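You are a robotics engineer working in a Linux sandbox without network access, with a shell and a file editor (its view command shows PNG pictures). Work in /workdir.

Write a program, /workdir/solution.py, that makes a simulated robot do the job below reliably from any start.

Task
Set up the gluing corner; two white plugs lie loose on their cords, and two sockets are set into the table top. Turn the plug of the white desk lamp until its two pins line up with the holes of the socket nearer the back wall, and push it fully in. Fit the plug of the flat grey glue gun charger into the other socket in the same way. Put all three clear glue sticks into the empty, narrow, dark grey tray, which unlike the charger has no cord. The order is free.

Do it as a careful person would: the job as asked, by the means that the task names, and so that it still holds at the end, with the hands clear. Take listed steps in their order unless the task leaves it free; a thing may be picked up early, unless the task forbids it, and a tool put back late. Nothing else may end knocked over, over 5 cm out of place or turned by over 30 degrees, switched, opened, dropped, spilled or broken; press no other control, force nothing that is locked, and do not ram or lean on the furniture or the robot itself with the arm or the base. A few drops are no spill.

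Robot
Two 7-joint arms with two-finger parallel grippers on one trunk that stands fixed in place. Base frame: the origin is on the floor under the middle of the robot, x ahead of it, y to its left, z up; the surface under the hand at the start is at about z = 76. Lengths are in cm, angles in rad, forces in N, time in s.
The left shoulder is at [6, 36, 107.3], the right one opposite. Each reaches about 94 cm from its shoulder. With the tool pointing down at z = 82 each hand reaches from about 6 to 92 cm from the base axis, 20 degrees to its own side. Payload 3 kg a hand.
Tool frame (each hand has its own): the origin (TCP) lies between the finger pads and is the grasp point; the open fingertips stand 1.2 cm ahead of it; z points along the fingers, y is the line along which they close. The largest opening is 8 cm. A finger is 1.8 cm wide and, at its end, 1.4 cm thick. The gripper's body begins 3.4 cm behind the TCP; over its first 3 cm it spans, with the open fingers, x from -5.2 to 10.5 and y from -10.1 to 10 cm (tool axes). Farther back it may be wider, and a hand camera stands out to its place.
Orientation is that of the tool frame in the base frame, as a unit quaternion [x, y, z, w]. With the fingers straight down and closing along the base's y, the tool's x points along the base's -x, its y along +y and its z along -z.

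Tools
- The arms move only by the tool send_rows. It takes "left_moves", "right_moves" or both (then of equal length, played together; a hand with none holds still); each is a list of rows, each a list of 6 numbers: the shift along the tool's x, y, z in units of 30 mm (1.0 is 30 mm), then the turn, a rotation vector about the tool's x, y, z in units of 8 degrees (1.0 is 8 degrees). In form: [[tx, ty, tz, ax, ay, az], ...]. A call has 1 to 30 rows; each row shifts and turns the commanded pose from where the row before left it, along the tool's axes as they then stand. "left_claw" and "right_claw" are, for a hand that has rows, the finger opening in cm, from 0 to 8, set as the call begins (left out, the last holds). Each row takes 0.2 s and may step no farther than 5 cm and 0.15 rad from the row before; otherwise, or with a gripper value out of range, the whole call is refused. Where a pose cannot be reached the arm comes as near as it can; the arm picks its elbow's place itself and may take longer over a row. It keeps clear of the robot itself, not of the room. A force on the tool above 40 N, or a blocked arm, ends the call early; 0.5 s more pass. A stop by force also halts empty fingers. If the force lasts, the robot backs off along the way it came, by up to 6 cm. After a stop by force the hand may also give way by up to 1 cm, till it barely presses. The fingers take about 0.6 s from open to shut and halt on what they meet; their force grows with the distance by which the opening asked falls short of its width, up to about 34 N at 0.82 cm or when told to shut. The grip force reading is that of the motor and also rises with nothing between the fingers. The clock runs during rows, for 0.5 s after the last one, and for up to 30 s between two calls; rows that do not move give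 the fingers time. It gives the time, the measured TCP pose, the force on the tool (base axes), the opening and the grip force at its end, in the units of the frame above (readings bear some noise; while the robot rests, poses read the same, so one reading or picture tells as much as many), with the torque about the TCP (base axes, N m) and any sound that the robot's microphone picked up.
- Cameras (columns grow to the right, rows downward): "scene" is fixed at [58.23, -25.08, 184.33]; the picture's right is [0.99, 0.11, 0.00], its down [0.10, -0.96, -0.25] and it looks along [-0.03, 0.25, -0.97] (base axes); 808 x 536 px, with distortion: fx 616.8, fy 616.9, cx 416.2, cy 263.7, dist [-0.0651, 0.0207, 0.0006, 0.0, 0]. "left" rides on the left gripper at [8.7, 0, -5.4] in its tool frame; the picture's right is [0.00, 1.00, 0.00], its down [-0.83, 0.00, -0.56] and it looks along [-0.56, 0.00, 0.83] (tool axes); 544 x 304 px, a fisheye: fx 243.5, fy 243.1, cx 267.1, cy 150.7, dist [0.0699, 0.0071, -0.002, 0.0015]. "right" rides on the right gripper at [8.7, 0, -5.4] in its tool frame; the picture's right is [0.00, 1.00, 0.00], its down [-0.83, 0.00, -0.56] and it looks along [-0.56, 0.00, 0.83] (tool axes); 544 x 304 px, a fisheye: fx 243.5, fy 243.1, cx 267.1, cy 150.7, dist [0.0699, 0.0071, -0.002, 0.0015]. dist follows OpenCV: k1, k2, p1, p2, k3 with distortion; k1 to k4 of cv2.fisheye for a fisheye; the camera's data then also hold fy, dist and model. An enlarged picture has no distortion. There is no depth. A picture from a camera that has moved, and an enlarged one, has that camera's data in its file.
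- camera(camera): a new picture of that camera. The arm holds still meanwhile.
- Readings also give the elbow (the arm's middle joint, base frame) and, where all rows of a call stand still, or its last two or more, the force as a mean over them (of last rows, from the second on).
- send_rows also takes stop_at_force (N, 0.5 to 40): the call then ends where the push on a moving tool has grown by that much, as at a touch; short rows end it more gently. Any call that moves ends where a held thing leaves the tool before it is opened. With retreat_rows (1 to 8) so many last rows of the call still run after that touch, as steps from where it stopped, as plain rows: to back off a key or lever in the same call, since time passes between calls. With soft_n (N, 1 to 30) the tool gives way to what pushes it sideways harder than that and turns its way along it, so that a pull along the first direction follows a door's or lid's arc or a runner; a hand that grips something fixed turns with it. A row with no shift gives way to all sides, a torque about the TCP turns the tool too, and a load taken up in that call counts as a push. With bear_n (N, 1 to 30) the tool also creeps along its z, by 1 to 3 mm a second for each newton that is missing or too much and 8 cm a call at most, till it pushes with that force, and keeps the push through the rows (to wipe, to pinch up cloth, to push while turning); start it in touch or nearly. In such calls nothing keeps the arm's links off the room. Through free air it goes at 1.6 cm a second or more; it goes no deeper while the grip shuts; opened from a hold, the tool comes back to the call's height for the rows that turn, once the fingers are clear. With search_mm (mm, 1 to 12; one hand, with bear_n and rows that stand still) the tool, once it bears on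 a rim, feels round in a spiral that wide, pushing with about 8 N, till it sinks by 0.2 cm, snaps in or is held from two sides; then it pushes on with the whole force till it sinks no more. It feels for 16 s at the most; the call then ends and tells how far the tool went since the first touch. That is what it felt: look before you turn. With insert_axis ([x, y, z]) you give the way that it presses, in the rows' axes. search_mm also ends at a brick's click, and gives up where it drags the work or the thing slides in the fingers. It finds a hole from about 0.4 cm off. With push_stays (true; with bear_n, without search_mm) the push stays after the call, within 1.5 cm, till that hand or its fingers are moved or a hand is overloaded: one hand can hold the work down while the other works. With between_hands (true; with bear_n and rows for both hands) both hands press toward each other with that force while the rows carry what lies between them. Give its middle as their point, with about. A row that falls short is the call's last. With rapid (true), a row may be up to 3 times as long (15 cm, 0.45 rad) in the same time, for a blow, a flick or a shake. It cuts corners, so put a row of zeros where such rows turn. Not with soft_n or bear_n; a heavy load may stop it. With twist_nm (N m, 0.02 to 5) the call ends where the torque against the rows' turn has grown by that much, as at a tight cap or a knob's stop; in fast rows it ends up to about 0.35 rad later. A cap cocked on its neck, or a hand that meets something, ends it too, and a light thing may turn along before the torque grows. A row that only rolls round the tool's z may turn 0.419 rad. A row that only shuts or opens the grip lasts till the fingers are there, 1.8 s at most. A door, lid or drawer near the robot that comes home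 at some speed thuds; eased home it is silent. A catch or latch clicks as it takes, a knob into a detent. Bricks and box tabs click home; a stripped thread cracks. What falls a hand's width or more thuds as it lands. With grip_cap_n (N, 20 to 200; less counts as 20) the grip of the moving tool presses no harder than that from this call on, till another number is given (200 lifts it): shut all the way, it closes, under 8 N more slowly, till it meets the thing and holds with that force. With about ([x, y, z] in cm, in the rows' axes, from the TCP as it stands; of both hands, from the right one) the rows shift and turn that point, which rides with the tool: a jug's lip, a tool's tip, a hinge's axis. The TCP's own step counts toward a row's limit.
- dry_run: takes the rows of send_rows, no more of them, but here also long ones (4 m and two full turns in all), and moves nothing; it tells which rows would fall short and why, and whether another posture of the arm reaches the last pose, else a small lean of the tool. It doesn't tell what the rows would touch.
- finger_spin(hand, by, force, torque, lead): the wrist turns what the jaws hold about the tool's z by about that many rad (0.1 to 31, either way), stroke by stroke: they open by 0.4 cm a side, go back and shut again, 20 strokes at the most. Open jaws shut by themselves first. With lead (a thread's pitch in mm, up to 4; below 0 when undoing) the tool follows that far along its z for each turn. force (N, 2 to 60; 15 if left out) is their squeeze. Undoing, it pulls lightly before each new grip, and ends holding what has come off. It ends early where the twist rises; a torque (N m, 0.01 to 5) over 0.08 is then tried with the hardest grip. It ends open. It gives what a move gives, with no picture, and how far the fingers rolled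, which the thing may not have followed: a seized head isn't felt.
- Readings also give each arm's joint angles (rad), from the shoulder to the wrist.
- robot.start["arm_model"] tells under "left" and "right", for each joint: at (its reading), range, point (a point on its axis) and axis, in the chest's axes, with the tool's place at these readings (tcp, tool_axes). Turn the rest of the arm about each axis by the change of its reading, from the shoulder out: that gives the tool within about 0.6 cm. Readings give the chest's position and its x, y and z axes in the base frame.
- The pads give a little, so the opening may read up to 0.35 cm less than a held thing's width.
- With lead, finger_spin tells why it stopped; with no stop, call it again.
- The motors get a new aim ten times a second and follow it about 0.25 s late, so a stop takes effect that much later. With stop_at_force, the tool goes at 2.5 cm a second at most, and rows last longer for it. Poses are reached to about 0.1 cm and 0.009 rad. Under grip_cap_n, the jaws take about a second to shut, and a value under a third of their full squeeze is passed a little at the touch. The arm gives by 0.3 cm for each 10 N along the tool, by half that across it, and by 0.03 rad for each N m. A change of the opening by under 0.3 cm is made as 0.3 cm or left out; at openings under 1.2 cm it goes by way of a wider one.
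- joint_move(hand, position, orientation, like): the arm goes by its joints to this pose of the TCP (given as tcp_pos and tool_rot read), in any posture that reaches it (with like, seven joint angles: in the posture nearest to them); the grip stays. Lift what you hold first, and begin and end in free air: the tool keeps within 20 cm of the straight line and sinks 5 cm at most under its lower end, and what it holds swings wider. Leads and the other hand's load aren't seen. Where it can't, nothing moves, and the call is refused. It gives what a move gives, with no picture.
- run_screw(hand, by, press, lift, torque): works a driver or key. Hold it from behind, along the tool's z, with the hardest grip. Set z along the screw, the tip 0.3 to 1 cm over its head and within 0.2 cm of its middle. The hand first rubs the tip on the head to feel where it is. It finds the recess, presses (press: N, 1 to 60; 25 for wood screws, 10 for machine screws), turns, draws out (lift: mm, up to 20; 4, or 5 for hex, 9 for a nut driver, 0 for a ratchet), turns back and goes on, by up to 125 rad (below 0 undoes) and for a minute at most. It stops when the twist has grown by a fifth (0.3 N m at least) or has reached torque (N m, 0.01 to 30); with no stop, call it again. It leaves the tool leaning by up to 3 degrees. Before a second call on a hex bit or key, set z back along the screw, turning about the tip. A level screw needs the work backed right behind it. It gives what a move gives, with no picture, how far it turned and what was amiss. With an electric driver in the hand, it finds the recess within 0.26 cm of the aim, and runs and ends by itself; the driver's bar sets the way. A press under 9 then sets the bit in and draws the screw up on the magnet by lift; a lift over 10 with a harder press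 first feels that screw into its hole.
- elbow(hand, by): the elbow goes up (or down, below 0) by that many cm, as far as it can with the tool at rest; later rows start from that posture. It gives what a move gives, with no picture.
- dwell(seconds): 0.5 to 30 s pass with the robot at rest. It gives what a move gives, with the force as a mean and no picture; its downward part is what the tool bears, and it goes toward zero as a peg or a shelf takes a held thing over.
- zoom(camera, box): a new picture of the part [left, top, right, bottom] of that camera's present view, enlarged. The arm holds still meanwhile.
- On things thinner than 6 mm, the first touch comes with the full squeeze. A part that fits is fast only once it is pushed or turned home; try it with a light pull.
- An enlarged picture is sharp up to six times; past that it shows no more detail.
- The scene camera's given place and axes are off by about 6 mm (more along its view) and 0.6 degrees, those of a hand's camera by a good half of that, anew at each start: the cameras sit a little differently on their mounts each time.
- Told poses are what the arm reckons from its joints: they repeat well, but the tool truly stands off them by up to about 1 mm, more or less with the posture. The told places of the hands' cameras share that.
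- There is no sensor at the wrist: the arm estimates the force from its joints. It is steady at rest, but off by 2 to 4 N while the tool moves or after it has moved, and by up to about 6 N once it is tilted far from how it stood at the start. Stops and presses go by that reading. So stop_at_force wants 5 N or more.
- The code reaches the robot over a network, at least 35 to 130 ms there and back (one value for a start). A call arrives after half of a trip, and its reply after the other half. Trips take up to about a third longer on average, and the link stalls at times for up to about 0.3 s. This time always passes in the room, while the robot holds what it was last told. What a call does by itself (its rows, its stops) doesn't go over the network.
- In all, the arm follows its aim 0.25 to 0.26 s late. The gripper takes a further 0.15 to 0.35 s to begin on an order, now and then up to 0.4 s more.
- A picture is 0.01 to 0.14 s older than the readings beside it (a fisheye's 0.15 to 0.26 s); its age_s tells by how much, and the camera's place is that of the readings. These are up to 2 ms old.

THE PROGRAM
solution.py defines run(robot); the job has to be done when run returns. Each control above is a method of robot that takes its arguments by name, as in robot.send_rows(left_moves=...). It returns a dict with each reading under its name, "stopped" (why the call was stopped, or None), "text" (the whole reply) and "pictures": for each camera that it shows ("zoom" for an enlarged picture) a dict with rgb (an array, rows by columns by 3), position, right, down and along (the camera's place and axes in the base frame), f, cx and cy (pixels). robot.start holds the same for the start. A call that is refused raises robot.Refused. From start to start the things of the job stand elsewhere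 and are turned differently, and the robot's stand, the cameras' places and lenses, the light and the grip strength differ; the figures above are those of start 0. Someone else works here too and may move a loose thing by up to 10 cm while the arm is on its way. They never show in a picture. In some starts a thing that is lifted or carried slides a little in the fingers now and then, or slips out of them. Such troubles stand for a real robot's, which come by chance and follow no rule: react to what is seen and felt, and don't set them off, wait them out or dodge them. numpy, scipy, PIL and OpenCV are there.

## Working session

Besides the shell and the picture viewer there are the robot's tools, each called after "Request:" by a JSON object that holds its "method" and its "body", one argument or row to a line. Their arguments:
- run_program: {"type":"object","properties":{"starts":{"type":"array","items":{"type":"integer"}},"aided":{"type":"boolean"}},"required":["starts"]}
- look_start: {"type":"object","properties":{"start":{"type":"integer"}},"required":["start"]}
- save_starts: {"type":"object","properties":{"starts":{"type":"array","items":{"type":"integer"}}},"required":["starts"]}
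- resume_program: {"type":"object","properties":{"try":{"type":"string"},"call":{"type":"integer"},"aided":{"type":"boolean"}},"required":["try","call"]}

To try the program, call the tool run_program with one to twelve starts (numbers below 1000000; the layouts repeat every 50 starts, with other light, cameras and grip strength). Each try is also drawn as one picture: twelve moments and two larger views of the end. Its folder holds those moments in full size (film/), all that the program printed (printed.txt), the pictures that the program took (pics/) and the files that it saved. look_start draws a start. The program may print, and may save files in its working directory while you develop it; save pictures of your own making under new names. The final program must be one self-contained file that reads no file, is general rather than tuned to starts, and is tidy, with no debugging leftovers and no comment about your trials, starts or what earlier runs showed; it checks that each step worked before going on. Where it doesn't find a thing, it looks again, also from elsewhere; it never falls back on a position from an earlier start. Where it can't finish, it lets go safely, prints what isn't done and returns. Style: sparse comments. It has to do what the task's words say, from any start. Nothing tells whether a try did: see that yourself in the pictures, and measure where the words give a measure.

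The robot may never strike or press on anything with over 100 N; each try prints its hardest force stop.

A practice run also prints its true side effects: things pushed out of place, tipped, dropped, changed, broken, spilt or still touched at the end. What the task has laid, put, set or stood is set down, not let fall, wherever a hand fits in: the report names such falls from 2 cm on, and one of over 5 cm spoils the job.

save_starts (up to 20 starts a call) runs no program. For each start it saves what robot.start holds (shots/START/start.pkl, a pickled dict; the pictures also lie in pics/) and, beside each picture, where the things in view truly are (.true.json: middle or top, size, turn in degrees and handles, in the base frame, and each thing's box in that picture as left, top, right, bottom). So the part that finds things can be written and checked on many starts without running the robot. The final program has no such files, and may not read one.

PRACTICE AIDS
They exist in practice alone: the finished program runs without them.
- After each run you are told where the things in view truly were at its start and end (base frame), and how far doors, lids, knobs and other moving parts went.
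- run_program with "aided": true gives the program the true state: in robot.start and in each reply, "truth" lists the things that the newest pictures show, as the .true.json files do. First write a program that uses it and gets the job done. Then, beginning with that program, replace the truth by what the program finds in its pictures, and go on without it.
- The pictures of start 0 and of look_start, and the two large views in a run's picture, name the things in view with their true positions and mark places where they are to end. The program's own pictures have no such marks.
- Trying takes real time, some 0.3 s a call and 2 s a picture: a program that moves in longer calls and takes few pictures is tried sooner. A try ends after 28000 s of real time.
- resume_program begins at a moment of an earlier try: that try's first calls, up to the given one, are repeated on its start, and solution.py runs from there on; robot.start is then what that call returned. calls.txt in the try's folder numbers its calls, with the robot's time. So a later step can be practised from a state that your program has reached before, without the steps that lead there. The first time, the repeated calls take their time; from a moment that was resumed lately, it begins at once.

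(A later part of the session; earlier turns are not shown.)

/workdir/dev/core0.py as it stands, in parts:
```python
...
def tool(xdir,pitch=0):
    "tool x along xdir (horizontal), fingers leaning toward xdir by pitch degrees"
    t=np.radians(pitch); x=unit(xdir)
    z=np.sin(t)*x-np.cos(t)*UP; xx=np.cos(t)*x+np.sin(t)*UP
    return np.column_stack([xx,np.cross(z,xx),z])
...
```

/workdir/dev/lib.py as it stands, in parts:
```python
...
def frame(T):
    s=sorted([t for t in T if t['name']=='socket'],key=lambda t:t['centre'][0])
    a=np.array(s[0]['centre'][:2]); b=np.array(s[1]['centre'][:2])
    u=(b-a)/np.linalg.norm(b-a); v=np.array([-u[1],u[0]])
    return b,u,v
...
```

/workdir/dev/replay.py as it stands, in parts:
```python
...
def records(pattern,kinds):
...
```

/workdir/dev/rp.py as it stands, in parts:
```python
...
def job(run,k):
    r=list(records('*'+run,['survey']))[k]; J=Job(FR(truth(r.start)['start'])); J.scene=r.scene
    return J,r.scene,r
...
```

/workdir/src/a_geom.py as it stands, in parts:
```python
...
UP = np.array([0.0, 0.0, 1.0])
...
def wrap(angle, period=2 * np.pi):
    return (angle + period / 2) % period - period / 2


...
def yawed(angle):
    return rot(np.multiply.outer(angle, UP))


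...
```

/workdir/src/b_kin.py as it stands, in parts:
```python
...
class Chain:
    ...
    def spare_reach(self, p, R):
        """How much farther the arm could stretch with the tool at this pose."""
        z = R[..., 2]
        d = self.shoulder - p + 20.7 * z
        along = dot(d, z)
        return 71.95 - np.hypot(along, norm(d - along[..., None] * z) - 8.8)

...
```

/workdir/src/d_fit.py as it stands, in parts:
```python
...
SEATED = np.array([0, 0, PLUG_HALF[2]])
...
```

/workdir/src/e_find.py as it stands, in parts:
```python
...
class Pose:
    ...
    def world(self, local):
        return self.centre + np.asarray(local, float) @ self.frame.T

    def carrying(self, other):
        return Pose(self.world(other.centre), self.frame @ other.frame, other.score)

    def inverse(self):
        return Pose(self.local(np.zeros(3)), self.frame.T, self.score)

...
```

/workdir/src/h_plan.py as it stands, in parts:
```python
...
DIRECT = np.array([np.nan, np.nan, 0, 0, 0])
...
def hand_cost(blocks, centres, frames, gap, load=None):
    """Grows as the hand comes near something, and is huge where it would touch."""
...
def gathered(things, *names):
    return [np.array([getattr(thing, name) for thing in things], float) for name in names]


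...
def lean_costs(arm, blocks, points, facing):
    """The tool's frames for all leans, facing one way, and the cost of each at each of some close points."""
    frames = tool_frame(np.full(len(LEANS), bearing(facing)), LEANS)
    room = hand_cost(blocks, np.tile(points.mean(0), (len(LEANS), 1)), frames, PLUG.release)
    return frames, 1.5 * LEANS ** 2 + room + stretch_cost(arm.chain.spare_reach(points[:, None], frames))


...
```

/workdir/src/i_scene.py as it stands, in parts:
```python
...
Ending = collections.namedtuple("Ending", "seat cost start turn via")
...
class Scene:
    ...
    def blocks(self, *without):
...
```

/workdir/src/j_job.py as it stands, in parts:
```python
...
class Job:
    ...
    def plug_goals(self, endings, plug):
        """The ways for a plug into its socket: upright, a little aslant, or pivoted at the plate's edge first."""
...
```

```bash
cd /workdir && cat src/h_plan.py
```

```text
# ---------------------------------------------------------------- planning

BLOCKED = 50.0
HOVER = 7.0
TRANSIT_Z = TABLE_Z + 17
DIRECT = np.array([np.nan, np.nan, 0, 0, 0])


class Block:
    """An upright box, its upright edges rounded, that the arms keep clear of."""

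    def __init__(self, pose, low, high, rounding=0.0):
        self.pose = Pose(pose.world(np.add(low, high) / 2), pose.frame)
        self.half, self.rounding = np.subtract(high, low) / 2, rounding

    def distance(self, points):
        x, y, z = np.moveaxis(np.abs(self.pose.local(points)) - self.half, -1, 0)
        x, y = x + self.rounding, y + self.rounding
        flat = np.hypot(np.maximum(x, 0), np.maximum(y, 0)) + np.minimum(np.maximum(x, y), 0) - self.rounding
        return np.hypot(np.maximum(flat, 0), np.maximum(z, 0)) + np.minimum(np.maximum(flat, z), 0)


def clearance(blocks, centres, radii):
    """The least gap between each set of spheres and the table or a block."""
    gaps = centres[..., 2] - TABLE_Z
    for block in blocks:
        gaps = np.minimum(gaps, block.distance(centres))
    return gaps - radii


def hand_cost(blocks, centres, frames, gap, load=None):
    """Grows as the hand comes near something, and is huge where it would touch."""
    balls, radii, body = hand_spheres(gap)
    if load is not None:
        balls = np.concatenate([np.broadcast_to(balls, (len(load), *balls.shape)), load[..., :3]], 1)
        radii = np.concatenate([radii, load[0, :, 3]])
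    gaps = clearance(blocks, balls @ inv(frames) + centres[:, None], radii)
    return crowding(gaps[:, :body].min(1), 1.5) + crowding(gaps[:, body:].min(1), 0.4)


def crowding(gap, wanted):
    return 2 * np.maximum(1 - gap / wanted, 0) ** 2 + (gap < 0) * (BLOCKED - 20 * gap)


def play(chain, joints, paths, blocks, gap, load=None):
    """Runs paths through the arm model; returns their costs and the postures they end in."""
    effort, risk, miss = np.zeros((3, len(paths)))
    for leg, (a, b) in enumerate(zip(paths.swapaxes(0, 1)[:-1], paths.swapaxes(0, 1)[1:])):
        for point in np.linspace(a, b, step_count(a, b, 4.0, 0.22) + 1)[1:]:
            frames, before = waypoint_frame(point), joints
            joints, error = chain.track(joints, point[:, :3], frames)
            effort += np.abs(joints - before) @ [1, 1, 1, 1, 0.6, 0.6, 0.4]
            miss = np.maximum(miss, error)
            if leg:
                cost = hand_cost(blocks, point[:, :3], frames, gap, load if leg < paths.shape[1] - 2 else None)
                risk = np.maximum(risk, cost + crowding(clearance(blocks, *chain.links(joints)).min(1), 2.5))
    limit = np.minimum(joints - chain.low, chain.high - joints).min(1)
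    return 0.1 * effort + risk + 6 * np.maximum(0.25 - limit, 0) + (miss > 0.4) * (BLOCKED + miss), joints


def both_ways(turn):
    turn = wrap(turn)
    return turn, turn - 2 * np.pi * np.where(turn < 0, -1, 1)


def wrist_change(chain, starts, ends):
    """Roughly how far the last joint turns between two waypoints."""
    swing = bearing(ends[..., :3] - chain.shoulder) - bearing(starts[..., :3] - chain.shoulder)
    return wrap(swing) - (ends[..., 5] - starts[..., 5])


def routes(chain, joints, starts, goals, heights, blocks, gap, load=None, vias=DIRECT):
    """The best way from each start to its goal: up, across and down. Returns costs, postures, paths.

    An empty hand may turn either way round; a loaded one turns as its goal says. A via holds a place to pass,
    how far the turn there is ahead of half the whole turn, and extra heights at the start and there."""
    options, extra = [], []
    turns = goals[:, 5] - starts[:, 5]
    turns = both_ways(turns) if load is None else [turns]
    for turn, (rank, height), inward in itertools.product(turns, enumerate(heights), (0, 1)):
        end = goals.copy()
        end[:, 5] = starts[:, 5] + turn
        up, over = starts.copy(), end.copy()
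        up[:, 2] = np.maximum(starts[:, 2], height + vias[..., 3])
        over[:, 2] = np.maximum(end[:, 2], height)
        via = (up + over) / 2
        if inward:
            out = via[:, :2] - chain.shoulder[:2]
            via[:, :2] = chain.shoulder[:2] + unit(out) * np.clip(norm(out) - 6, 45, 62 if load is None else 90)[:, None]
            via[:, 5] = over[:, 5] if load is None else via[:, 5]
        via[:, :2] = np.where(np.isnan(vias[..., :2]), via[:, :2], vias[..., :2])
        via[:, 2] = np.maximum(via[:, 2], height + vias[..., 4])
        via[:, 5] += vias[..., 2]
        options.append(np.stack([starts, up, via, over, end], 1))
        extra.append(np.full(len(starts), 0.3 * rank + 0.3 * inward))
    paths, costs = np.concatenate(options), np.concatenate(extra)
    owner = np.tile(np.arange(len(starts)), len(options))
    ends = joints[owner]
    likely = chain.overturn(ends[:, 6] + wrist_change(chain, paths[:, 0], paths[:, -1])) < 1.0
    costs[~likely] = np.inf
    if likely.any():
        played, ends[likely] = play(chain, ends[likely], paths[likely], blocks, gap,
                                    None if load is None else load[owner[likely]])
        costs[likely] += played
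    best = costs.reshape(len(options), -1).argmin(0) * len(starts) + np.arange(len(starts))
    return costs[best], ends[best], paths[best]


class Goal(Pose):
    """A place for a thing and the turn that leads there.

    A plug's goal belongs to an ending and, if the plug is pivoted there, has the way the tool's x must face."""

    def __init__(self, pose, cost, turn, ending=None, facing=(0, 0, 0), via=DIRECT):
        super().__init__(pose.centre, pose.frame)
        self.cost, self.turn, self.ending, self.facing = cost, turn, ending, np.array(facing, float)
        self.via = ending.via if ending else via


def goals_at(thing, pose, cost=0.0):
    turns = both_ways(pose.yaw - thing.yaw)
    return [Goal(pose, cost + 0.1 * turn ** 2, turn) for turn in turns]


def gathered(things, *names):
    return [np.array([getattr(thing, name) for thing in things], float) for name in names]


class Handling:
    """How a kind of thing is held: grasps in its own frame, finger openings, covering spheres, carrying heights."""

    def __init__(self, grasps, opening, release, spheres, lifts):
        self.grasps, self.opening, self.release = grasps, opening, release
        self.spheres, self.lifts = np.array(spheres, float), lifts

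    def load(self, centres, frames):
        """The covering spheres in the tool frames of these grasps."""
        balls = (self.spheres[:, :3] - centres[:, None]) @ frames
        return np.concatenate([balls, np.broadcast_to(self.spheres[:, 3:], (*balls.shape[:2], 1))], -1)


def tip_depth(pitch):
    """How far the fingertips reach below the TCP when the tool leans."""
    return 1.2 * np.cos(pitch) + 0.9 * abs(np.sin(pitch))


def pinches(axes, pitches, offsets, offset_cost, height):
    """Grasps along level axes of a thing, the TCP's height given by lean and offset; their score is a cost."""
    return [Pose(heading(axis) * offset + UP * height(pitch, offset), tool_frame(axis + flip, pitch),
                 1.5 * pitch ** 2 + offset_cost * abs(offset) ** 3)
            for axis in np.radians(axes) for flip in (0, np.pi) for pitch in np.radians(pitches) for offset in offsets]


FAR_LEANS = (0, 20, 32, 42, 52)
PLUG_SPHERES = [(0, 0, 0, 2.3), (0, 0, -2.2, 0.9), (0, -2.8, 0.15, 0.5)]
END_PINCHES = [Pose(0.15 * UP - 1.8 * grasp.frame[:, 2], grasp.frame, 12.0)
               for grasp in pinches([0], np.r_[-85:-20:10, 25:90:10], [0], 0.0, lambda *_: 0.0)]
PLUG = Handling(pinches([90], (-30, -20, -10, 0, 10, 18, 25, 32, 39, 45, 51), (-1.5, -1.1, -0.6, 0, 0.6, 1.1, 1.5),
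                        1.5, lambda pitch, offset: 0.7 - 0.25 * abs(offset)) + END_PINCHES,
                5.8, 4.8, PLUG_SPHERES, (82.5, 85.5))
PLUG_CORNERS = Handling(pinches([32, 45, 57, 90, 123, 135, 148], FAR_LEANS, (-1.0, 0, 1.0), 1.0, lambda *_: 0.4)
                        + [grasp for grasp in pinches([-15, 0, 15, 75, 90, 105], FAR_LEANS[2:], (-2.6, -2.1, 2.1, 2.6),
                                                      0.3, lambda *_: 0.5) if dot(grasp.centre, grasp.frame[:, 2]) < 0]
                        + [Pose(-back * grasp.frame[:, 2], grasp.frame, 1 + back ** 2) for back in (0.6, 1.4, 2.1)
                           for grasp in pinches([72, 90, 108], (62, 72, 82, 92, 102), [0], 0.0, lambda *_: 0.0)],
                        6.6, 6.6, PLUG_SPHERES, (80.5, 83.5))
PLUG_FALLEN = Handling([Pose(np.zeros(3), rot([0, side * roll, 0])).carrying(grasp) for side in (-1, 1)
                        for roll, offsets in ((0.4, [0]), (0.6, [0]), (0.75, [0]), (0.9, [0]), (1.57, [-1.3, 1.3]))
                        for grasp in pinches([75, 90, 105], (-20, *FAR_LEANS), offsets, 1.0, lambda *_: 0.5)]
                       + [Pose(grasp.centre, grasp.frame) for grasp in END_PINCHES],
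                       5.8, 5.2, PLUG_SPHERES[:1], (81.5, 84.5))
CORD = Handling(pinches([-30, 0, 30], FAR_LEANS, [0], 0.0, lambda *_: 0.0), 3.6, 3.0, [(0, 0, 0, 0.3)], (78.5, 80.0))
STICK = Handling(pinches([0], (-15, 0, 15, 30, 42), (-3.5, -2, 0, 2, 3.5), 0.06,
                         lambda pitch, offset: tip_depth(pitch) - 0.22),
                 2.6, 1.2, [(x, 0, 0, 0.4) for x in (-4.7, -2.3, 2.3, 4.7)], (81.3, 85.0, 92.0))
STICK_NARROW, STICK_ASKEW = (Handling(STICK.grasps, opening, STICK.release, STICK.spheres, STICK.lifts)
                             for opening in (1.5, 5.0))
LEANS, MOST_LEAN = np.radians(np.arange(-24, 49, 3.0)), np.radians(53)


def stretch_cost(spare):
    cost = 2 * np.maximum(1 - spare / 4, 0) ** 2 + 6 * np.maximum(1 - spare / 0.9, 0) ** 2
    return np.where(spare > -0.2, cost, np.inf)


def standing_cost(arm, blocks, centres, frames, gap):
    costs = stretch_cost(arm.chain.spare_reach(centres, frames))
    costs[frames[:, 2, 2] > -np.cos(MOST_LEAN)] = np.inf
    near = costs < BLOCKED
    if near.any():
        costs[near] += hand_cost(blocks, centres[near], frames[near], gap)
    return costs


def lean_costs(arm, blocks, points, facing):
    """The tool's frames for all leans, facing one way, and the cost of each at each of some close points."""
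    frames = tool_frame(np.full(len(LEANS), bearing(facing)), LEANS)
    room = hand_cost(blocks, np.tile(points.mean(0), (len(LEANS), 1)), frames, PLUG.release)
    return frames, 1.5 * LEANS ** 2 + room + stretch_cost(arm.chain.spare_reach(points[:, None], frames))


def placings(arm, blocks, handling, grasps, starts, goals):
    """For each grasp, held at its start, and each goal: the cost of being there and the tool's waypoint."""
    centres, frames, costs, turns, facings = gathered(goals, "centre", "frame", "cost", "turn", "facing")
    grasp_centres, grasp_frames = gathered(grasps, "centre", "frame")
    centres, frames = centres + turned(frames, grasp_centres[:, None]), frames @ grasp_frames[:, None]
    places = waypoint(centres, frames)
    places[..., 5] = starts[:, 5:] + turns + wrap(places[..., 5] - starts[:, 5:] - turns)
    wrist = arm.joints[6] + wrist_change(arm.chain, arm.point, starts)
    middle = (arm.chain.low[6] + arm.chain.high[6]) / 2
    wrist = (middle + wrap(wrist - middle))[:, None] + wrist_change(arm.chain, starts[:, None], places)
    facing = dot(frames[..., 0], facings) >= 0.5 * norm(facings)
    costs = np.where(facing & (arm.chain.overturn(wrist) < 0.7), costs, np.inf)
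    for k, goal in enumerate(goals):
        if goal.facing.any():
            costs[:, k] += lean_costs(arm, blocks, goal.ending.seat.world(grasp_centres), goal.facing)[1].min(1)
    open_ = costs < BLOCKED
    costs[open_] += standing_cost(arm, blocks, centres[open_] + 0.4 * UP, frames[open_], handling.release)
    return costs, places


def pairings(arm, blocks, handling, thing, goals, skew=0.0, container=()):
    """The grasps that can be taken, with their waypoints, and their costs and waypoints at each goal."""
    centres, frames, costs = gathered(handling.grasps, "centre", "frame", "score")
    centres, frames = thing.world(centres), yawed(skew) @ thing.frame @ frames
    costs += standing_cost(arm, [*blocks, *container], centres, frames, handling.opening)
    costs += 0.2 * max(-arm.side * thing.centre[1] - 0.2 * thing.centre[0], 0)
    open_ = np.flatnonzero(costs < BLOCKED)
    if not len(open_):
        return [], np.zeros((0, 6)), np.zeros((0, len(goals))), None
    grasps, picks = [handling.grasps[k] for k in open_], waypoint(centres[open_], frames[open_])
    there, places = placings(arm, blocks, handling, grasps, picks, goals)
    return grasps, picks, costs[open_, None] + there, places


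Plan = collections.namedtuple("Plan", "cost arm handling grasp skew goal")


def plan_move(arms, blocks, handling, thing, goals, skews=(0.0,), limit=BLOCKED, container=()):
    """The best plan for moving a thing, or None.

    Fingers that close at a skew turn the thing square. The container's blocks count only at the grasp."""
    best = Plan(limit, None, None, None, None, None)
    for skew, arm in itertools.product(skews, arms):
        grasps, picks, costs, places = pairings(arm, blocks, handling, thing, goals, skew, container)
        costs = costs + 20 * skew ** 2 + (skew != 0)
        order = np.argsort(costs, axis=None)
        for first in range(0, min(240, len(order)), 40):
            g, k = np.unravel_index(order[first:first + 40], costs.shape)
            hopeful = costs[g, k] + 0.5 < best.cost
            if not hopeful.any():
                break
            g, k = g[hopeful], k[hopeful]
            used, which = np.unique(g, return_inverse=True)
            coming, joints, _ = plan_travel(arm, blocks, picks[used], handling.opening)
            total = costs[g, k] + coming[which]
            open_ = total < best.cost
            if not open_.any():
                continue
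            g, k = g[open_], k[open_]
            load = handling.load(*gathered([grasps[i] for i in g], "centre", "frame"))
            total = total[open_] + routes(arm.chain, joints[which[open_]], picks[g], places[g, k], handling.lifts,
                                          blocks, handling.release, load, gathered(goals, "via")[0][k])[0]
            i = total.argmin()
            if total[i] < best.cost:
                best = Plan(total[i], arm, handling, grasps[g[i]], skew, goals[k[i]])
    return best if best.arm else None


def plan_carry(arm, blocks, handling, grasp, goals):
    """The best goal for a thing that is held, and the path of the tool there."""
    (costs,), (ends,) = placings(arm, blocks, handling, [grasp], arm.point[None], goals)
    k = np.argsort(costs)[:32]
    k = k[costs[k] < BLOCKED]
    if not len(k):
        return None, None
    load = np.repeat(handling.load(grasp.centre[None], grasp.frame[None]), len(k), 0)
    ways, _, paths = routes(arm.chain, np.tile(arm.joints, (len(k), 1)), np.tile(arm.point, (len(k), 1)),
                            ends[k], handling.lifts, blocks, handling.release, load, gathered(goals, "via")[0][k])
    best = (costs[k] + ways).argmin()
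    if costs[k[best]] + ways[best] > 20: dump("carry", joints=arm.joints, name=arm.name, tool=arm.pose, path=paths[best], load=load[0], blocks=[(b.pose, b.half, b.rounding) for b in blocks])  # dbg
    note("carry cost", costs[k[best]], ways[best], "turn", np.degrees(paths[best, -1, 5] - paths[best, 0, 5]))  # dbg
    return (goals[k[best]], paths[best]) if costs[k[best]] + ways[best] < BLOCKED else (None, None)


def raise_elbow(arm, blocks, target):
    """Raises the elbow if the arm then gets to a nearby pose about as freely."""
    path = [arm.point, arm.point, near_turn(waypoint(target.centre, target.frame), arm.point)]
    postures = np.array([arm.joints, arm.chain.elbow_raised(arm.joints)])
    (kept, raised), _ = play(arm.chain, postures, np.array([path, path]), blocks, arm.gap)
    note("elbow", postures, kept, raised)  # dbg
    if raised < kept + 0.7:
        arm.rig.call("elbow", hand=arm.name, by=20)


def plan_press(arm, blocks, top):
    """The tool's pose with its shut fingertips on a plug's top, and the place of their lowest edge in its frame."""
    azimuths, leans, insets = (part.ravel() for part in np.meshgrid(
        np.arange(24) * np.pi / 12, np.radians(np.arange(-18, 49, 6)), (0, 0.5, 1.0, 1.4)))
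    frames, tips = tool_frame(azimuths, leans), np.stack([-0.8 * np.sign(leans), 0 * leans, 0 * leans + 1.2], -1)
    centres = top + insets[:, None] * unit((arm.chain.shoulder - top) * [1, 1, 0]) - turned(frames, tips)
    costs = leans ** 2 + 4 * insets + standing_cost(arm, blocks, centres - 0.5 * UP, frames, 0.0)
    k = np.argsort(costs)[:60]
    costs = costs[k] + plan_travel(arm, blocks, waypoint(centres[k], frames[k]), 0.0)[0]
    best = k[costs.argmin()]
    return (Pose(centres[best], frames[best]), tips[best]) if costs.min() < BLOCKED else (None, None)


def plan_travel(arm, blocks, targets, gap):
    """Costs, end postures and paths of the empty hand going to each of these waypoints."""
    near = norm((targets[:, :3] - arm.pose.centre)[:, :2]).min() < 6
    heights = (TABLE_Z + 9, TRANSIT_Z) if near else (TRANSIT_Z, TRANSIT_Z + 9)
    return routes(arm.chain, np.tile(arm.joints, (len(targets), 1)), np.tile(arm.point, (len(targets), 1)),
                  targets, heights, blocks, gap)
```

```bash
cd /workdir && grep -n "carry cost\|pivot tilt\|ending\|elbow" runs/073_start651/log.txt | cut -c1-160 | head -30; cat dev/t13.py; ls runs/073_start651
```

```text
16:[14 11s] ending -133 15.12 15.12 [-3.75 5.02] [-0.70 6.00 6.00]
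17:[14 11s] ending 47 2.35 2.35 [-3.75 5.02] [0.25 6.00 6.00]
23:[21 48s] carry cost 29.22 0.20 turn -60.00
31:[32 64s] ending -90 9.01 9.01 [-5.15 1.26] [0.00 0.00 0.00]
32:[32 64s] ending 90 1.37 1.37 [-5.15 1.26] [0.00 0.00 0.00]
48:[42 104s] carry cost 10.29 0.14 turn 80.21
49:[42 104s] pivot tilt 28.65 via [nan nan] [0.00 0.00 0.00]
57:[49 118s] carry cost 10.28 0.06 turn -0.20
58:[49 118s] pivot tilt 0.00 via [nan nan] [0.00 0.00 0.00]
66:[56 127s] carry cost 10.40 0.30 turn 0.12
67:[56 127s] pivot tilt 0.00 via [nan nan] [0.00 0.00 0.00]
75:[63 137s] carry cost 10.28 0.24 turn -0.00
76:[63 137s] pivot tilt 0.00 via [nan nan] [0.00 0.00 0.00]
84:[70 146s] carry cost 10.29 1.64 turn 0.68
85:[70 146s] pivot tilt 0.00 via [nan nan] [0.00 0.00 0.00]
93:[77 157s] carry cost 9.67 1.40 turn 1.88
94:[77 157s] pivot tilt 0.00 via [nan nan] [0.00 0.00 0.00]
103:[85 169s] elbow [[0.35 1.21 -0.45 1.01 -0.11 0.61 -2.09] [0.16 1.17 -0.12 0.99 -0.54 0.67 -1.92]] 0.00 0.00
112:[96 182s] ending 59 5.12 5.12 [-33.30 1.14] [0.00 0.00 0.00]
113:[96 182s] ending -301 136.79 34.67 [-47.21 16.00] [-2.00 0.00 0.00]
114:[96 182s] ending -121 52.10 37.46 [-41.15 12.50] [-2.00 0.00 0.00]
115:[96 182s] ending 239 8.48 8.48 [-33.30 1.14] [0.00 0.00 0.00]
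127:[104 215s] carry cost 0.00 0.23 turn 58.29
160:[131 250s] ending -120 6.26 6.26 [-5.21 0.44] [0.00 0.00 0.00]
161:[131 250s] ending 60 0.55 0.55 [-5.21 0.44] [0.00 0.00 0.00]
175:[144 282s] ending -120 6.36 6.36 [-5.21 0.44] [0.00 0.00 0.00]
176:[144 282s] ending 60 0.43 0.43 [-5.21 0.44] [0.00 0.00 0.00]
192:[162 329s] ending -119 6.46 6.46 [-5.18 0.40] [0.00 0.00 0.00]
193:[162 329s] ending 61 0.25 0.25 [-5.18 0.40] [0.00 0.00 0.00]
207:[175 361s] ending -120 6.30 6.30 [-5.21 0.44] [0.00 0.00 0.00]
from t_end import *
for run in sys.argv[1:]:
  for r in records('*'+run,['carry']):
    J=Job(FR(truth(r.start%50)['start'])); a=[x for x in J.rig.arms if x.name==r.name][0]; c=a.chain
    B=[Block(p,-h,h,ro) for p,h,ro in r.blocks]; q=r.joints[None]; print(r.run,r.n,q[0]); print(r.path)
    for leg,(x,y) in enumerate(zip(r.path[:-1],r.path[1:])):
        for p in np.linspace(x,y,step_count(x,y,4.0,0.22)+1)[1:]:
            F=waypoint_frame(p[None]); q,e=c.track(q,p[None,:3],F)
            g=np.array([clearance([b],*c.links(q)).min() for b in B]); h=np.array([hand_cost([b],p[None,:3],F,3.6,r.load[None] if leg<3 else None)[0] for b in B])
            print(leg,'miss %.2f spare %.1f'%(e[0],c.spare_reach(p[:3],F[0])),'links',g.argmin(),round(g.min(),1),'hand',h.argmax(),round(h.max(),1),q[0])
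calls.txt
dump.pkl
film
film.png
log.txt
pics
printed.txt
solution.py
```

```bash
cd /workdir && cat src/b_kin.py src/g_robot.py
```

```text
# ---------------------------------------------------------------- arm model

class Chain:
    """Kinematics of one arm, for whole batches of postures."""

    def __init__(self, model, chest):
        self.zero = np.array(model["at"])
        self.low, self.high = np.array(model["range"]).T
        self.points = np.array(model["point"]) + chest
        self.axes = unit(model["axis"])
        self.tcp = np.array(model["tcp"]) + chest
        self.frame = Rotation.from_matrix(np.array(model["tool_axes"]).T).as_matrix()
        self.shoulder = self.points[1]
        cross = np.cross(self.axes[:, None], np.eye(3)).transpose(0, 2, 1)
        self.cross, self.cross2 = cross, cross @ cross

    def forward(self, q):
        R, t = np.tile(np.eye(3), (len(q), 1, 1)), np.zeros((len(q), 3))
        sin, cos = np.sin(q - self.zero), np.cos(q - self.zero)
        points, axes = [], []
        for i in range(7):
            points.append(R @ self.points[i] + t)
            axes.append(R @ self.axes[i])
            R = R @ (np.eye(3) + sin[:, i, None, None] * self.cross[i]
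                     + (1 - cos[:, i, None, None]) * self.cross2[i])
            t = points[-1] - R @ self.points[i]
        return R @ self.tcp + t, R @ self.frame, np.stack(points, 1), np.stack(axes, 1)

    def track(self, q, p, R, rounds=3):
        """Least-change joint steps toward a pose, as the arm itself takes them."""
        low, high = self.low + 0.03, self.high - 0.03
        low[3] = 0.47
        for k in range(rounds + 1):
            now_p, now_R, points, axes = self.forward(q)
            slip = np.cross(now_R, R, axis=1).sum(2) / 2
            error = np.concatenate([(p - now_p) / 100, slip], 1)
            if k == rounds:
                return q, np.maximum(norm(p - now_p), 20 * norm(slip))
            J = inv(np.concatenate([np.cross(axes, now_p[:, None] - points) / 100, axes], 2))
            for _ in range(2):
                solved = np.linalg.solve(J @ inv(J) + 2e-5 * np.eye(6), error[..., None])
                step = (inv(J) @ solved)[..., 0]
                free = ((q > low) | (step > 0)) & ((q < high) | (step < 0))
                if free.all():
                    break
                J = J * free[:, None]
            step *= np.minimum(1, 0.25 / (np.abs(step).max(1, keepdims=True) + 1e-9))
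            q = np.clip(q + step, low, high)

    def elbow_raised(self, q):
        for _ in range(40):
            p, R, points, axes = self.forward(q[None])
            idle = np.linalg.svd(np.concatenate([np.cross(axes, p - points), axes], 2)[0].T)[2][-1]
            trials, _ = self.track(q + np.outer([-0.1, 0, 0.1], idle), p, R)
            q = trials[self.forward(trials)[2][:, 3, 2].argmax()]
        return q

    def overturn(self, wrist):
        """How far these angles of the last joint lie beyond its range."""
        return np.maximum(self.low[6] - wrist, wrist - self.high[6])

    def spare_reach(self, p, R):
        """How much farther the arm could stretch with the tool at this pose."""
        z = R[..., 2]
        d = self.shoulder - p + 20.7 * z
        along = dot(d, z)
        return 71.95 - np.hypot(along, norm(d - along[..., None] * z) - 8.8)

    def links(self, q):
        """Spheres (centres, radii) that cover the arm from the shoulder to the flange."""
        p, R, points, axes = self.forward(q)
        shoulder, upper, elbow, wrist = (points[:, i] for i in (1, 2, 3, 5))
        fore = axes[:, 4] * np.sign(dot(axes[:, 4], wrist - elbow))[:, None]
        side, z = axes[:, 5], R[..., 2]
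        balls = [(shoulder + f * (upper - shoulder), 6.5) for f in (0.3, 0.55, 0.8)]
        balls += [(elbow + s * axes[:, 3], 6.2) for s in (-5, 0, 5)]
        balls += [(wrist - s * fore, 5.8) for s in (32, 27, 22)]
        balls += [(wrist - s * fore + 8 * side, r) for s, r in ((19, 3.6), (14, 3.4), (9, 3.8), (4, 4.4))]
        balls += [(wrist + s * side, 5.0) for s in (0, 4, 7.5)]
        balls += [(p - s * z, 4.7) for s in (13, 16.5, 20.7, 24.5)]
        return np.stack([c for c, _ in balls], 1), np.array([r for _, r in balls])


def hand_spheres(gap):
    """Spheres (centres in the tool frame, radii) that cover the hand, its camera and fingers."""
    balls = [(x, y, z, 1.2) for y in (-9, -6.8, -4.5, -2.2, 0, 2.2, 4.5, 6.8, 9)
             for z, w in ((-4.7, 0.8), (-7.2, 1.0), (-9.5, 1.6)) for x in (-w, w)]
    balls += [(x, y, z, 0.6) for x in (-4.7, -3.2) for y in (-1.4, 0, 1.4) for z in (-5.0, -6.4, -7.8)]
    balls += [(9.1, 0, -6.7, 2.2), (6.3, 0, -8.3, 1.0), (-4.6, 4.6, -12.6, 2.8), (-4.6, -4.6, -12.6, 1.0)]
    body = len(balls)
    for s in (-1, 1):
        balls += [(x, s * (gap / 2 + y), z, 0.4) for x in (-0.5, 0.5) for y in (0.4, 1.0) for z in (0.8, 0)]
        balls += [(0, s * (gap / 2 + y), z, r) for y, z, r in ((1.2, -1.2, 0.95), (1.8, -2.5, 1.05))]
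    balls = np.array(balls)
    return balls[:, :3], balls[:, 3], body


# ---------------------------------------------------------------- the robot

class Setback(Exception):
    """A step did not work out; the scene has to be looked at again."""

    weight = 1.0


class Slip(Setback):
    weight = 0.3


def waypoint(centre, frame):
    """A tool pose as six numbers: place, lean and azimuth."""
    swing, azimuth = swing_twist(frame)
    return np.concatenate([centre, swing[..., :2], azimuth[..., None]], -1)


def waypoint_frame(point):
    return from_swing_twist(point[..., 3:] * [1, 1, 0], point[..., 5])


def near_turn(point, other):
    """The same waypoint, its azimuth counted within half a turn of another's."""
    return np.r_[point[:5], other[5] + wrap(point[5] - other[5])]


def step_count(a, b, shift, turn):
    return int(np.ceil(max(norm((b - a)[..., :3]).max() / shift, norm((b - a)[..., 3:]).max() / turn)))


class Rig:
    """Passes calls on to the robot and keeps its latest readings."""

    def __init__(self, robot):
        self.robot, self.state = robot, dict(robot.start)
        self.arms = [Arm(self, "right"), Arm(self, "left")]
        self.overhead = Camera(self, "scene")

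    def call(self, name, **arguments):
        try:
            reply = getattr(self.robot, name)(**arguments)
        except self.robot.Refused as refusal:
            raise Setback(f"{name} was refused: {refusal}")
        if "clock" in reply:
            self.state = {key: value for key, value in self.state.items() if "mean" not in key}
            self.state.update(reply)
        note_call(name, arguments, reply)  # dbg
        return reply


class Camera:
    """Takes pictures and corrects them for the way the camera really sits."""

    def __init__(self, rig, name):
        self.rig, self.name = rig, name
        self.shift, self.turn = np.zeros(3), np.zeros(3)
        self.wide = View(rig.state["pictures"][name])

    def present(self):
        return self.wide.corrected(self.shift, self.turn)

    def picture(self):
        self.wide = View(self.rig.call("camera", camera=self.name)["pictures"][self.name])
        return self.present()

    def enlarge(self, low, high):
        size = self.wide.size
        extent = np.minimum(high - low, size)
        low = np.clip(low, 0, size - extent)
        box = [int(value) for value in (*low, *(low + extent))]
        reply = self.rig.call("zoom", camera=self.name, box=box)
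        return View(reply["pictures"]["zoom"]).corrected(self.shift, self.turn)

    def zoom(self, point, radius):
        view = self.present()
        middle = view.project(point)
        if not view.shows(point, -20):
            raise Setback(f"the {self.name} camera does not see the place")
        half = max(radius / norm(point - view.position) * view.focal[0] * 1.1, 45)
        half = half * np.array([1.5 if self.name == "scene" else 1, 1])
        return self.enlarge(middle - half, middle + half)

    def tiles(self, points, detail):
        """A plain picture, and enlarged ones that cover these points with pixels of about that size."""
        view = self.picture()
        px = view.project(points[view.shows(points, 0)])
        if not len(px):
            return [view]
        side = min(1, detail / view.pixel(points.mean(0))) * view.size
        low, high = px.min(0) - 4, px.max(0) + 4
        counts = np.ceil((high - low) / side).astype(int)
        side = (high - low) / counts
        corners = [low + side * at for at in np.ndindex(*counts)]
        return [view] + [self.enlarge(corner - 5, corner + side + 5) for corner in corners
                         if ((px > corner) & (px < corner + side)).all(1).any()]


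class HandCamera(Camera):
    def __init__(self, arm):
        super().__init__(arm.rig, arm.name)
        self.arm, self.calibrated = arm, False
        self.place, self.axes = arm.pose.local(self.wide.position), self.wide.axes @ arm.pose.frame

    def present(self):
        tool = self.arm.pose
        self.wide.position, self.wide.axes = tool.world(self.place), self.axes @ tool.frame.T
        return super().present()

    def calibrate(self):
        """Finds the camera's mounting error from the edges of the finger pads."""
        if self.calibrated:
            return
        tool, gap = self.arm.pose, self.arm.gap
        view = self.zoom(tool.centre, gap / 2 + 1.8)
        edge_map = EdgeMap(view, tool.centre, gap / 2 + 2.3)
        ends = np.concatenate([(PAD_EDGES + [0, gap / 2, 0]) * [1, side, 1] for side in (-1, 1)])
        share = np.linspace(0.1, 0.9, 6)[:, None, None]
        points = tool.world(ends[:, 0] + share * (ends[:, 1] - ends[:, 0])).reshape(-1, 3)
        tangents = np.tile(unit(ends[:, 1] - ends[:, 0]) @ tool.frame.T, (6, 1))

        def score(x, slack):
            shift, turn = x[:, None, :3] @ view.axes, rot(x[:, 3:] @ view.axes)
            seen_at = (points - view.position - shift) @ turn + view.position
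            doubt = norm(x[:, :3] / 0.35) ** 2 + norm(x[:, 3:] / 0.005) ** 2
            return edge_map.support(seen_at, tangents, slack).mean(1) - 0.002 * doubt

        x = np.zeros((5, 6))
        for slack, spread in ((0.2, 0.3), (0.08, 0.1), (0, 0.04)):
            x, values = climb(lambda x: score(x, slack), x, [spread] * 3 + [0.003] * 3, 9, 100)
        note("calibrate", self.name, x[0, :3], np.degrees(x[0, 3:]), values[0])  # dbg
        if values[0] > 0.4:
            self.shift, self.turn, self.calibrated = x[0, :3], x[0, 3:], True


class Arm:
    def __init__(self, rig, name):
        self.rig, self.name = rig, name
        self.side = 1 if name == "left" else -1
        self.chain = Chain(rig.state["arm_model"][name], np.array(rig.state["chest position"]))
        self.camera = HandCamera(self)
        self.first = {"position": self.reading("tcp_pos").tolist(), "orientation": self.reading("tool_rot").tolist(),
                      "like": self.joints.tolist()}

    def reading(self, key):
        return np.array(self.rig.state[f"{self.name}_{key}"], float)

    @property
    def pose(self):
        return Pose(self.reading("tcp_pos"), Rotation.from_quat(self.reading("tool_rot")).as_matrix())

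    @property
    def point(self):
        return waypoint(self.pose.centre, self.pose.frame)

    @property
    def joints(self):
        return self.reading("joint angles")

    @property
    def gap(self):
        return float(self.reading("finger_gap"))

    @property
    def force(self):
        return self.reading("mean force" if f"{self.name}_mean force" in self.rig.state else "ft_force")

    def send(self, rows, claw=None, **options):
        options[f"{self.name}_moves"] = np.asarray(rows, float).tolist()
        if claw is not None:
            options[f"{self.name}_claw"] = float(claw)
        return self.rig.call("send_rows", **options)

    def grip(self, claw):
        self.send(np.zeros((1, 6)), claw)

    def follow(self, path, claw=None, pace=1.0, **options):
        """Moves through waypoints, the first of which is the present pose; True if it got to the end."""
        points = [path[0]]
        for a, b in zip(path[:-1], path[1:]):
            if norm(b - a) > 1e-4:
                points += list(np.linspace(a, b, step_count(a, b, 4 * pace, 0.13 * pace) + 1)[1:])
        points = np.array(points + points[-1:] * (len(points) == 1))
        while len(points) > 1:
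            frames = waypoint_frame(points[:31])
            rows = np.concatenate([turned(inv(frames[:-1]), np.diff(points[:31, :3], axis=0)) / 3,
                                   np.degrees(rotvec(inv(frames[:-1]) @ frames[1:])) / 8], 1)
            reply = self.send(rows, claw, **options)
            if reply["stopped"]:
                return False
            short = re.search(r"out of reach.*?row (\d+)", reply["text"])
            points = points[max(int(short[1]), 1) if short else len(rows):].copy()
            if short:
                points[0] = near_turn(self.point, points[0])
                if step_count(points[0], points[min(1, len(points) - 1)], 4.9, 0.145) > 1:
                    return False
        return True

    def go(self, centre, frame=None, claw=None, pace=1.0, **options):
        """A short, straight move."""
        goal = waypoint(np.asarray(centre, float), self.pose.frame if frame is None else frame)
        return self.follow([self.point, near_turn(goal, self.point)], claw, pace, **options)

    def withdraw(self):
        self.go(self.pose.centre + 3 * UP, pace=0.5)
        self.go(self.pose.centre + (HOVER - 3) * UP, claw=8.0, pace=0.3)

    def nudge(self, shift, **options):
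        """Shifts the commanded pose, which under load is not the measured one, and rests there."""
        count = int(norm(shift) / 0.3) + 1
        row = np.r_[shift @ self.pose.frame / 3 / count, 0, 0, 0]
        return self.send([row] * count + [np.zeros(6)] * 2, **options)
```

```bash
cd /workdir && cat dev/dbg.py dev/replay.py dev/rp.py dev/exp.py dev/e9.py; sed -n 50,60p runs/073_start651/log.txt | cut -c1-250
```

```text
import re as _re, time as _time
_S = {"clock": 0, "n": 0, "truth": None, "pic": 0}


def _fmt(x):
    if isinstance(x, np.ndarray): return "[" + " ".join(_fmt(v) for v in x) + "]"
    if isinstance(x, (float, np.floating)): return f"{x:.2f}"
    if isinstance(x, (list, tuple)): return "(" + " ".join(_fmt(v) for v in x) + ")"
    return str(x)


def note(*a):
    with open("log.txt", "a") as f:
        f.write(f"[{_S['n']} {_S['clock']:.0f}s] " + " ".join(_fmt(x) for x in a) + "\n")


def note_call(name, arguments, reply):
    _S["n"] += 1
    _S["clock"] = reply.get("clock", _S["clock"])
    if reply.get("truth"): _S["truth"] = reply["truth"]
    if reply.get("stopped"): note("   stopped:", reply["stopped"][:110])
    for line in reply["text"].split("\n"):
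        if name not in ("zoom", "camera") and not line.startswith(("left_", "right_", "chest", "clock", "right joints", "left joints", "stopped in", "stops so far", "hardest press")):
            note("   text:", line[:200])


def check(name, centre, frame=None):
    things = [t for t in _S["truth"] or [] if t["name"].endswith(name) and "centre" in t and t.get("size")]
    if not things: return
    t = min(things, key=lambda t: norm(np.array(t["centre"]) - centre))
    extra = [] if frame is None else ["yaw err", wrap(np.degrees(bearing(frame[:, 0])) - t["yaw"], 360 if "plug" in name else 180), "tilt", np.degrees(np.arccos(min(frame[2, 2], 1))), "true", t["tilt"]]
    note("      TRUTH", t["name"], "err", centre - t["centre"], "z", t["centre"][2], *extra)


def _plain(x):
    if isinstance(x, View):
        return ("view", {**{k: v for k, v in vars(x).items() if k not in ("rgb", "cache")}, "key": int(x.rgb[::7, ::11].astype(int).sum())})
    if isinstance(x, Pose): return ("pose", (x.centre, x.frame, x.score))
    if isinstance(x, Scene): return ("scene", {k: _plain(v) for k, v in vars(x).items()})
    if isinstance(x, dict): return ("dict", {k: _plain(v) for k, v in x.items()})
    if isinstance(x, (list, tuple)): return ("list", [_plain(v) for v in x])
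    return ("raw", x)


def dump(kind, **things):
    import pickle
    with open("dump.pkl", "ab") as f:
        pickle.dump((kind, _S["n"], _S["truth"], _plain(things)), f)
import sys,time,pickle,types; sys.path.insert(0,'/workdir/dev')
from data import *
exec(src())
def note(*a): pass
check=dump=note_call=note
np.set_printoptions(precision=2,suppress=True,linewidth=170)
def records(pattern,kinds):
    for run in sorted(glob.glob(f'/workdir/runs/{pattern}')):
        if not os.path.exists(run+'/dump.pkl'): continue
        if not os.path.exists(run+'/keys.json'):
            json.dump({int(cv2.imread(f)[::7,::11].astype(int).sum()):f for f in glob.glob(run+'/pics/*.png')},open(run+'/keys.json','w'))
        keys=json.load(open(run+'/keys.json'))
        def make(x):
            t,v=x
            if t=='view':
                o=View.__new__(View); vars(o).update(v); o.cache={}; o.file=keys[str(v['key'])]; o.rgb=cv2.imread(o.file)[...,::-1].copy(); return o
            if t=='pose': return Pose(*v)
            if t=='scene':
                o=Scene(make(v['table'])); vars(o).update({k:make(w) for k,w in v.items()}); return o
            if t=='dict': return {k:make(w) for k,w in v.items()}
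            if t=='list': return [make(w) for w in v]
            return v
        with open(run+'/dump.pkl','rb') as f:
            while True:
                try: kind,n,tr,things=pickle.load(f)
                except EOFError: break
                if kind in kinds:
                    try: r=types.SimpleNamespace(**make(things))
                    except (KeyError,TypeError): break
                    r.kind,r.n,r.truth,r.run=kind,n,tr or [],os.path.basename(run); r.start=int(run.split('start')[-1]); yield r
def nearest(r,name,p):
    T=[t for t in r.truth if t['name'].endswith(name) and 'centre' in t and t.get('size')]
    return min(T,key=lambda t:norm(np.array(t['centre'])-p)) if T else None
def draw_plug(view,pose,img=None,colour=(0,0,255)):
    img=view.rgb[...,::-1].copy() if img is None else img
    pts,w=FINE_PLUG.outline(pose.local(view.position)[None])[:2]
    for p in view.project(pose.world(pts[0][w[0]>0])): cv2.circle(img,(int(round(p[0])),int(round(p[1]))),1,colour,-1)
    return img
def sheet(imgs,cols,size=(400,400),out='/workdir/dev/a.png'):
    imgs=[cv2.resize(i,size,interpolation=cv2.INTER_AREA) for i in imgs]; imgs+=[imgs[0]*0]*(-len(imgs)%cols)
    cv2.imwrite(out,np.vstack([np.hstack(imgs[i:i+cols]) for i in range(0,len(imgs),cols)]))
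def label(img,text,s=0.8): cv2.putText(img,str(text),(5,int(28*s)),0,s,(0,255,255),2); return img
# helpers to re-plan from a recorded survey
from t_end import *
def job(run,k):
    r=list(records('*'+run,['survey']))[k]; J=Job(FR(truth(r.start)['start'])); J.scene=r.scene
    return J,r.scene,r
def say(pl,S):
    return 'NONE' if not pl else '%.1f p%d o%.1f t%d e%.0f%s'%(pl.cost,np.degrees(np.arcsin(pl.grasp.frame[2,0])),norm(pl.grasp.centre[:2]),np.degrees(pl.goal.turn),pl.goal.ending.cost if pl.goal.ending else -1,(' PIVOT' if pl.goal.facing.any() else '')+(' VIA' if not np.isnan(pl.goal.via[0]) else '')+(' FETCH %s'%S.table.local(pl.goal.centre)[:2].round() if not pl.goal.ending else '')+(' skew %d'%np.degrees(pl.skew) if pl.skew else ''))
# exp.py SCRIPT [RUN SURVEY_INDEX]: experiment build; embeds the arm model, cameras and a recorded scene
import sys,glob,pickle,base64; sys.path.insert(0,'/workdir/dev')
from data import *
st=truth(0)['start']
keep={'arm_model':st['arm_model'],'chest position':st['chest position']}
scene=None
if len(sys.argv)>2:
    run=glob.glob('/workdir/runs/*'+sys.argv[2])[-1]; R=[]
    with open(run+'/dump.pkl','rb') as f:
        try:
            while True: R.append(pickle.load(f))
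        except EOFError: pass
    scene=[r for r in R if r[0]=='survey'][int(sys.argv[3])][3][1]; keep['view']=scene['views'][1][0][1]; scene=scene['scene']
s=src()+open('/workdir/dev/dbg.py').read()+'''
import pickle,base64
_KEEP,_SCENE=pickle.loads(base64.b64decode(%r))
def _make(x):
    t,v=x
    if t=='pose': return Pose(*v)
    if t=='view': return None
    if t=='scene':
        o=Scene(_make(v['table'])); vars(o).update({k:_make(w) for k,w in v.items()}); return o
    if t=='dict': return {k:_make(w) for k,w in v.items()}
    if t=='list': return [_make(w) for w in v]
    return v
def tr(J,name,cam="right"):
    J.rig.call("camera",camera=cam)
    t=[t for t in _S["truth"] if t["name"].endswith(name) and "centre" in t]
    return t[0] if t else None
def show(J,tag,name="lamp plug",cam="right"):
    t=tr(J,name,cam); a=J.rig.arms[0]
    note(tag,"gap %%.2f"%%a.gap,"F",a.force,"tcp",a.pose.centre,"yaw %%.0f"%%np.degrees(a.point[5]),t and (t["centre"],t["yaw"],t["tilt"],norm(np.array(t["centre"][:2])-[6,-36]))); return t
class _R:
    def __init__(s,robot):
        s.robot=robot; s.start={**robot.start,**robot.dwell(seconds=0.5),**_KEEP}
        s.start['pictures']={c:robot.camera(camera=c)['pictures'][c] for c in('scene','left','right')}
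    def __getattr__(s,k): return getattr(s.robot,k)
def setup(robot):
    J=Job(_R(robot))
    if _SCENE:
        J.scene=_make(_SCENE)
        for n,h in J.scene.homes.items(): J.scene.plugs[n]=h
        J.scene.told_apart=bool(J.scene.homes); c=J.rig.overhead; v=_KEEP['view']; c.shift=c.wide.axes@(v['position']-c.wide.position); c.turn=-rotvec(v['axes']@c.wide.axes.T)
    else: J.find_table()
    J.stowed=3
    return J
def side(J,u=-38,v=12,z=88):
    a=J.rig.arms[1]; p=J.scene.table.world([u,v,0]); p[2]=z; out=bearing(J.scene.table.world([-3,6,0])-p)
    J.rig.call("joint_move",hand="left",position=p.tolist(),orientation=Rotation.from_matrix(tool_frame(out+np.pi,-0.6)).as_quat().tolist())
def snap(J,tag="",r=7):
    a=J.rig.arms[0]; J.rig.arms[1].camera.zoom(a.pose.centre-2.5*UP,r); a.nudge(np.zeros(3)); note("snap",tag,J.scene.table.local(a.pose.centre),a.force)
def turn(J,uvz,deg,pace=0.6):
    a=J.rig.arms[0]; p=a.point; q=p.copy(); q[5]+=np.radians(deg)
    if uvz is not None: q[:3]=J.scene.table.world([uvz[0],uvz[1],0]); q[2]=uvz[2]
    return a.follow([p,q],pace=pace)
def cont(robot):
    J=setup(robot); J.find_table=J.measure_sockets=Scene.read_sticks=lambda *a,**k:None; J.scene.sticks=[]; J.scene.mirages=[]
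    J.work(); print(J.undone())
''' % base64.b64encode(pickle.dumps((keep,scene)))+open(sys.argv[1]).read()
compile(s,'solution.py','exec'); open('/workdir/solution.py','w').write(s)
run = cont
[43 110s] gap 3.60
[44 110s] held [1.40 0.08 -0.09] was [1.36 0.04 -0.10] [-0.26 -0.90 0.82] 0.42
[44 110s]       TRUTH craft lamp plug err [-0.02 -0.11 0.14] z 80.00 yaw err -0.68 tilt 27.88 true 28
[46 116s] pivoted [-11.47 8.29 2.51] [-0.35 0.64 -0.03] lean [16.48 33.68] rel [0.45 -59.40 -0.38]
[48 118s] gap 3.60
[49 118s] held [0.72 0.06 0.85] was [0.79 0.07 1.16] [-0.49 8.49 -0.39] 0.43
[49 118s]       TRUTH craft lamp plug err [-0.01 -0.11 0.09] z 81.10 yaw err 0.44 tilt 6.26 true 7
[49 118s] carry cost 10.28 0.06 turn -0.20
[49 118s] pivot tilt 0.00 via [nan nan] [0.00 0.00 0.00]
[50 120s] gap 3.60
[51 120s] held [0.68 0.07 0.82] was [0.72 0.06 0.85] [-0.04 0.90 0.03] 0.51
```

```bash
cd /workdir/dev && cat > t18.py <<'E'
from rp import *
J,S,r=job('073_start651',1); a=J.rig.arms[0]; c=a.chain
B=S.blocks('lamp plug')
print('shoulder',c.shoulder,'socket',S.table.centre,np.degrees(S.table.yaw))
for h in records('*073_start651',['held']):
    if h.n not in (49,56,63,70,77): continue
    pose=h.tool.carrying(h.held)
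    seat=min((Pose(S.table.world(SEATED),S.table.frame@yawed(q)) for q in (np.pi/2,-np.pi/2)),key=lambda s:abs(wrap(s.yaw-pose.yaw)))
    G=J.plug_goals([Ending(seat,0,seat,0,DIRECT)],pose)[:6]
    T=[g.carrying(h.held.inverse()) for g in G]
    C,F=gathered(T,'centre','frame'); C=C+0.4*UP
    print(h.n,h.held.inverse().centre,'lean',np.degrees(np.arcsin(F[:,2,0])),'spare',c.spare_reach(C,F),'hand',hand_cost(B,C,F,4.8))
    fr,co=lean_costs(a,B,seat.world([h.held.inverse().centre]),-S.table.frame[:,0]); print('   ',co[0][-8:])
    fr,co=lean_costs(a,B,seat.world([h.held.inverse().centre]),S.table.frame[:,0]); print('   ',co[0][-8:])
E
python3 t18.py
```

```text
shoulder [  6.01 -35.98 107.29] socket [ 94.35 -35.73  76.9 ] -41.47585577461913
49 [-0.07 -1.39  0.19] lean [48.   48.   42.84 42.84 53.16 53.16] spare [0.75 0.89 0.22 0.35 1.16 1.31] hand [0.  0.  0.  0.  0.1 0. ]
    [inf inf inf inf inf inf inf inf]
    [  inf   inf   inf   inf 10.91  7.46  5.36  4.2 ]
56 [-0.06 -1.05  0.22] lean [48.   48.   42.84 42.84 53.16 53.16] spare [ 0.54  0.68 -0.01  0.13  0.96  1.11] hand [0.   0.   0.   0.   0.06 0.  ]
    [inf inf inf inf inf inf inf inf]
    [ inf  inf  inf  inf  inf 9.89 7.03 5.25]
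63 [-0.01 -1.01  0.25] lean [48.   48.   42.84 42.84 53.16 53.16] spare [0.55 0.69 0.01 0.14 0.98 1.13] hand [0.   0.   0.   0.   0.04 0.  ]
    [inf inf inf inf inf inf inf inf]
    [ inf  inf  inf  inf  inf 9.37 6.58 4.86]
70 [-0.07 -1.05  0.27] lean [48.   48.   42.84 42.84 53.16 53.16] spare [ 0.54  0.68 -0.01  0.12  0.96  1.12] hand [0.   0.   0.   0.   0.03 0.  ]
    [inf inf inf inf inf inf inf inf]
    [ inf  inf  inf  inf  inf 9.45 6.61 4.86]
77 [-0.09 -0.96  0.56] lean [48.   48.   42.84 42.84 53.16 53.16] spare [ 0.54  0.68 -0.03  0.09  0.99  1.13] hand [0. 0. 0. 0. 0. 0.]
    [inf inf inf inf inf inf inf inf]
    [ inf  inf  inf  inf  inf 8.74 5.9  4.19]
```

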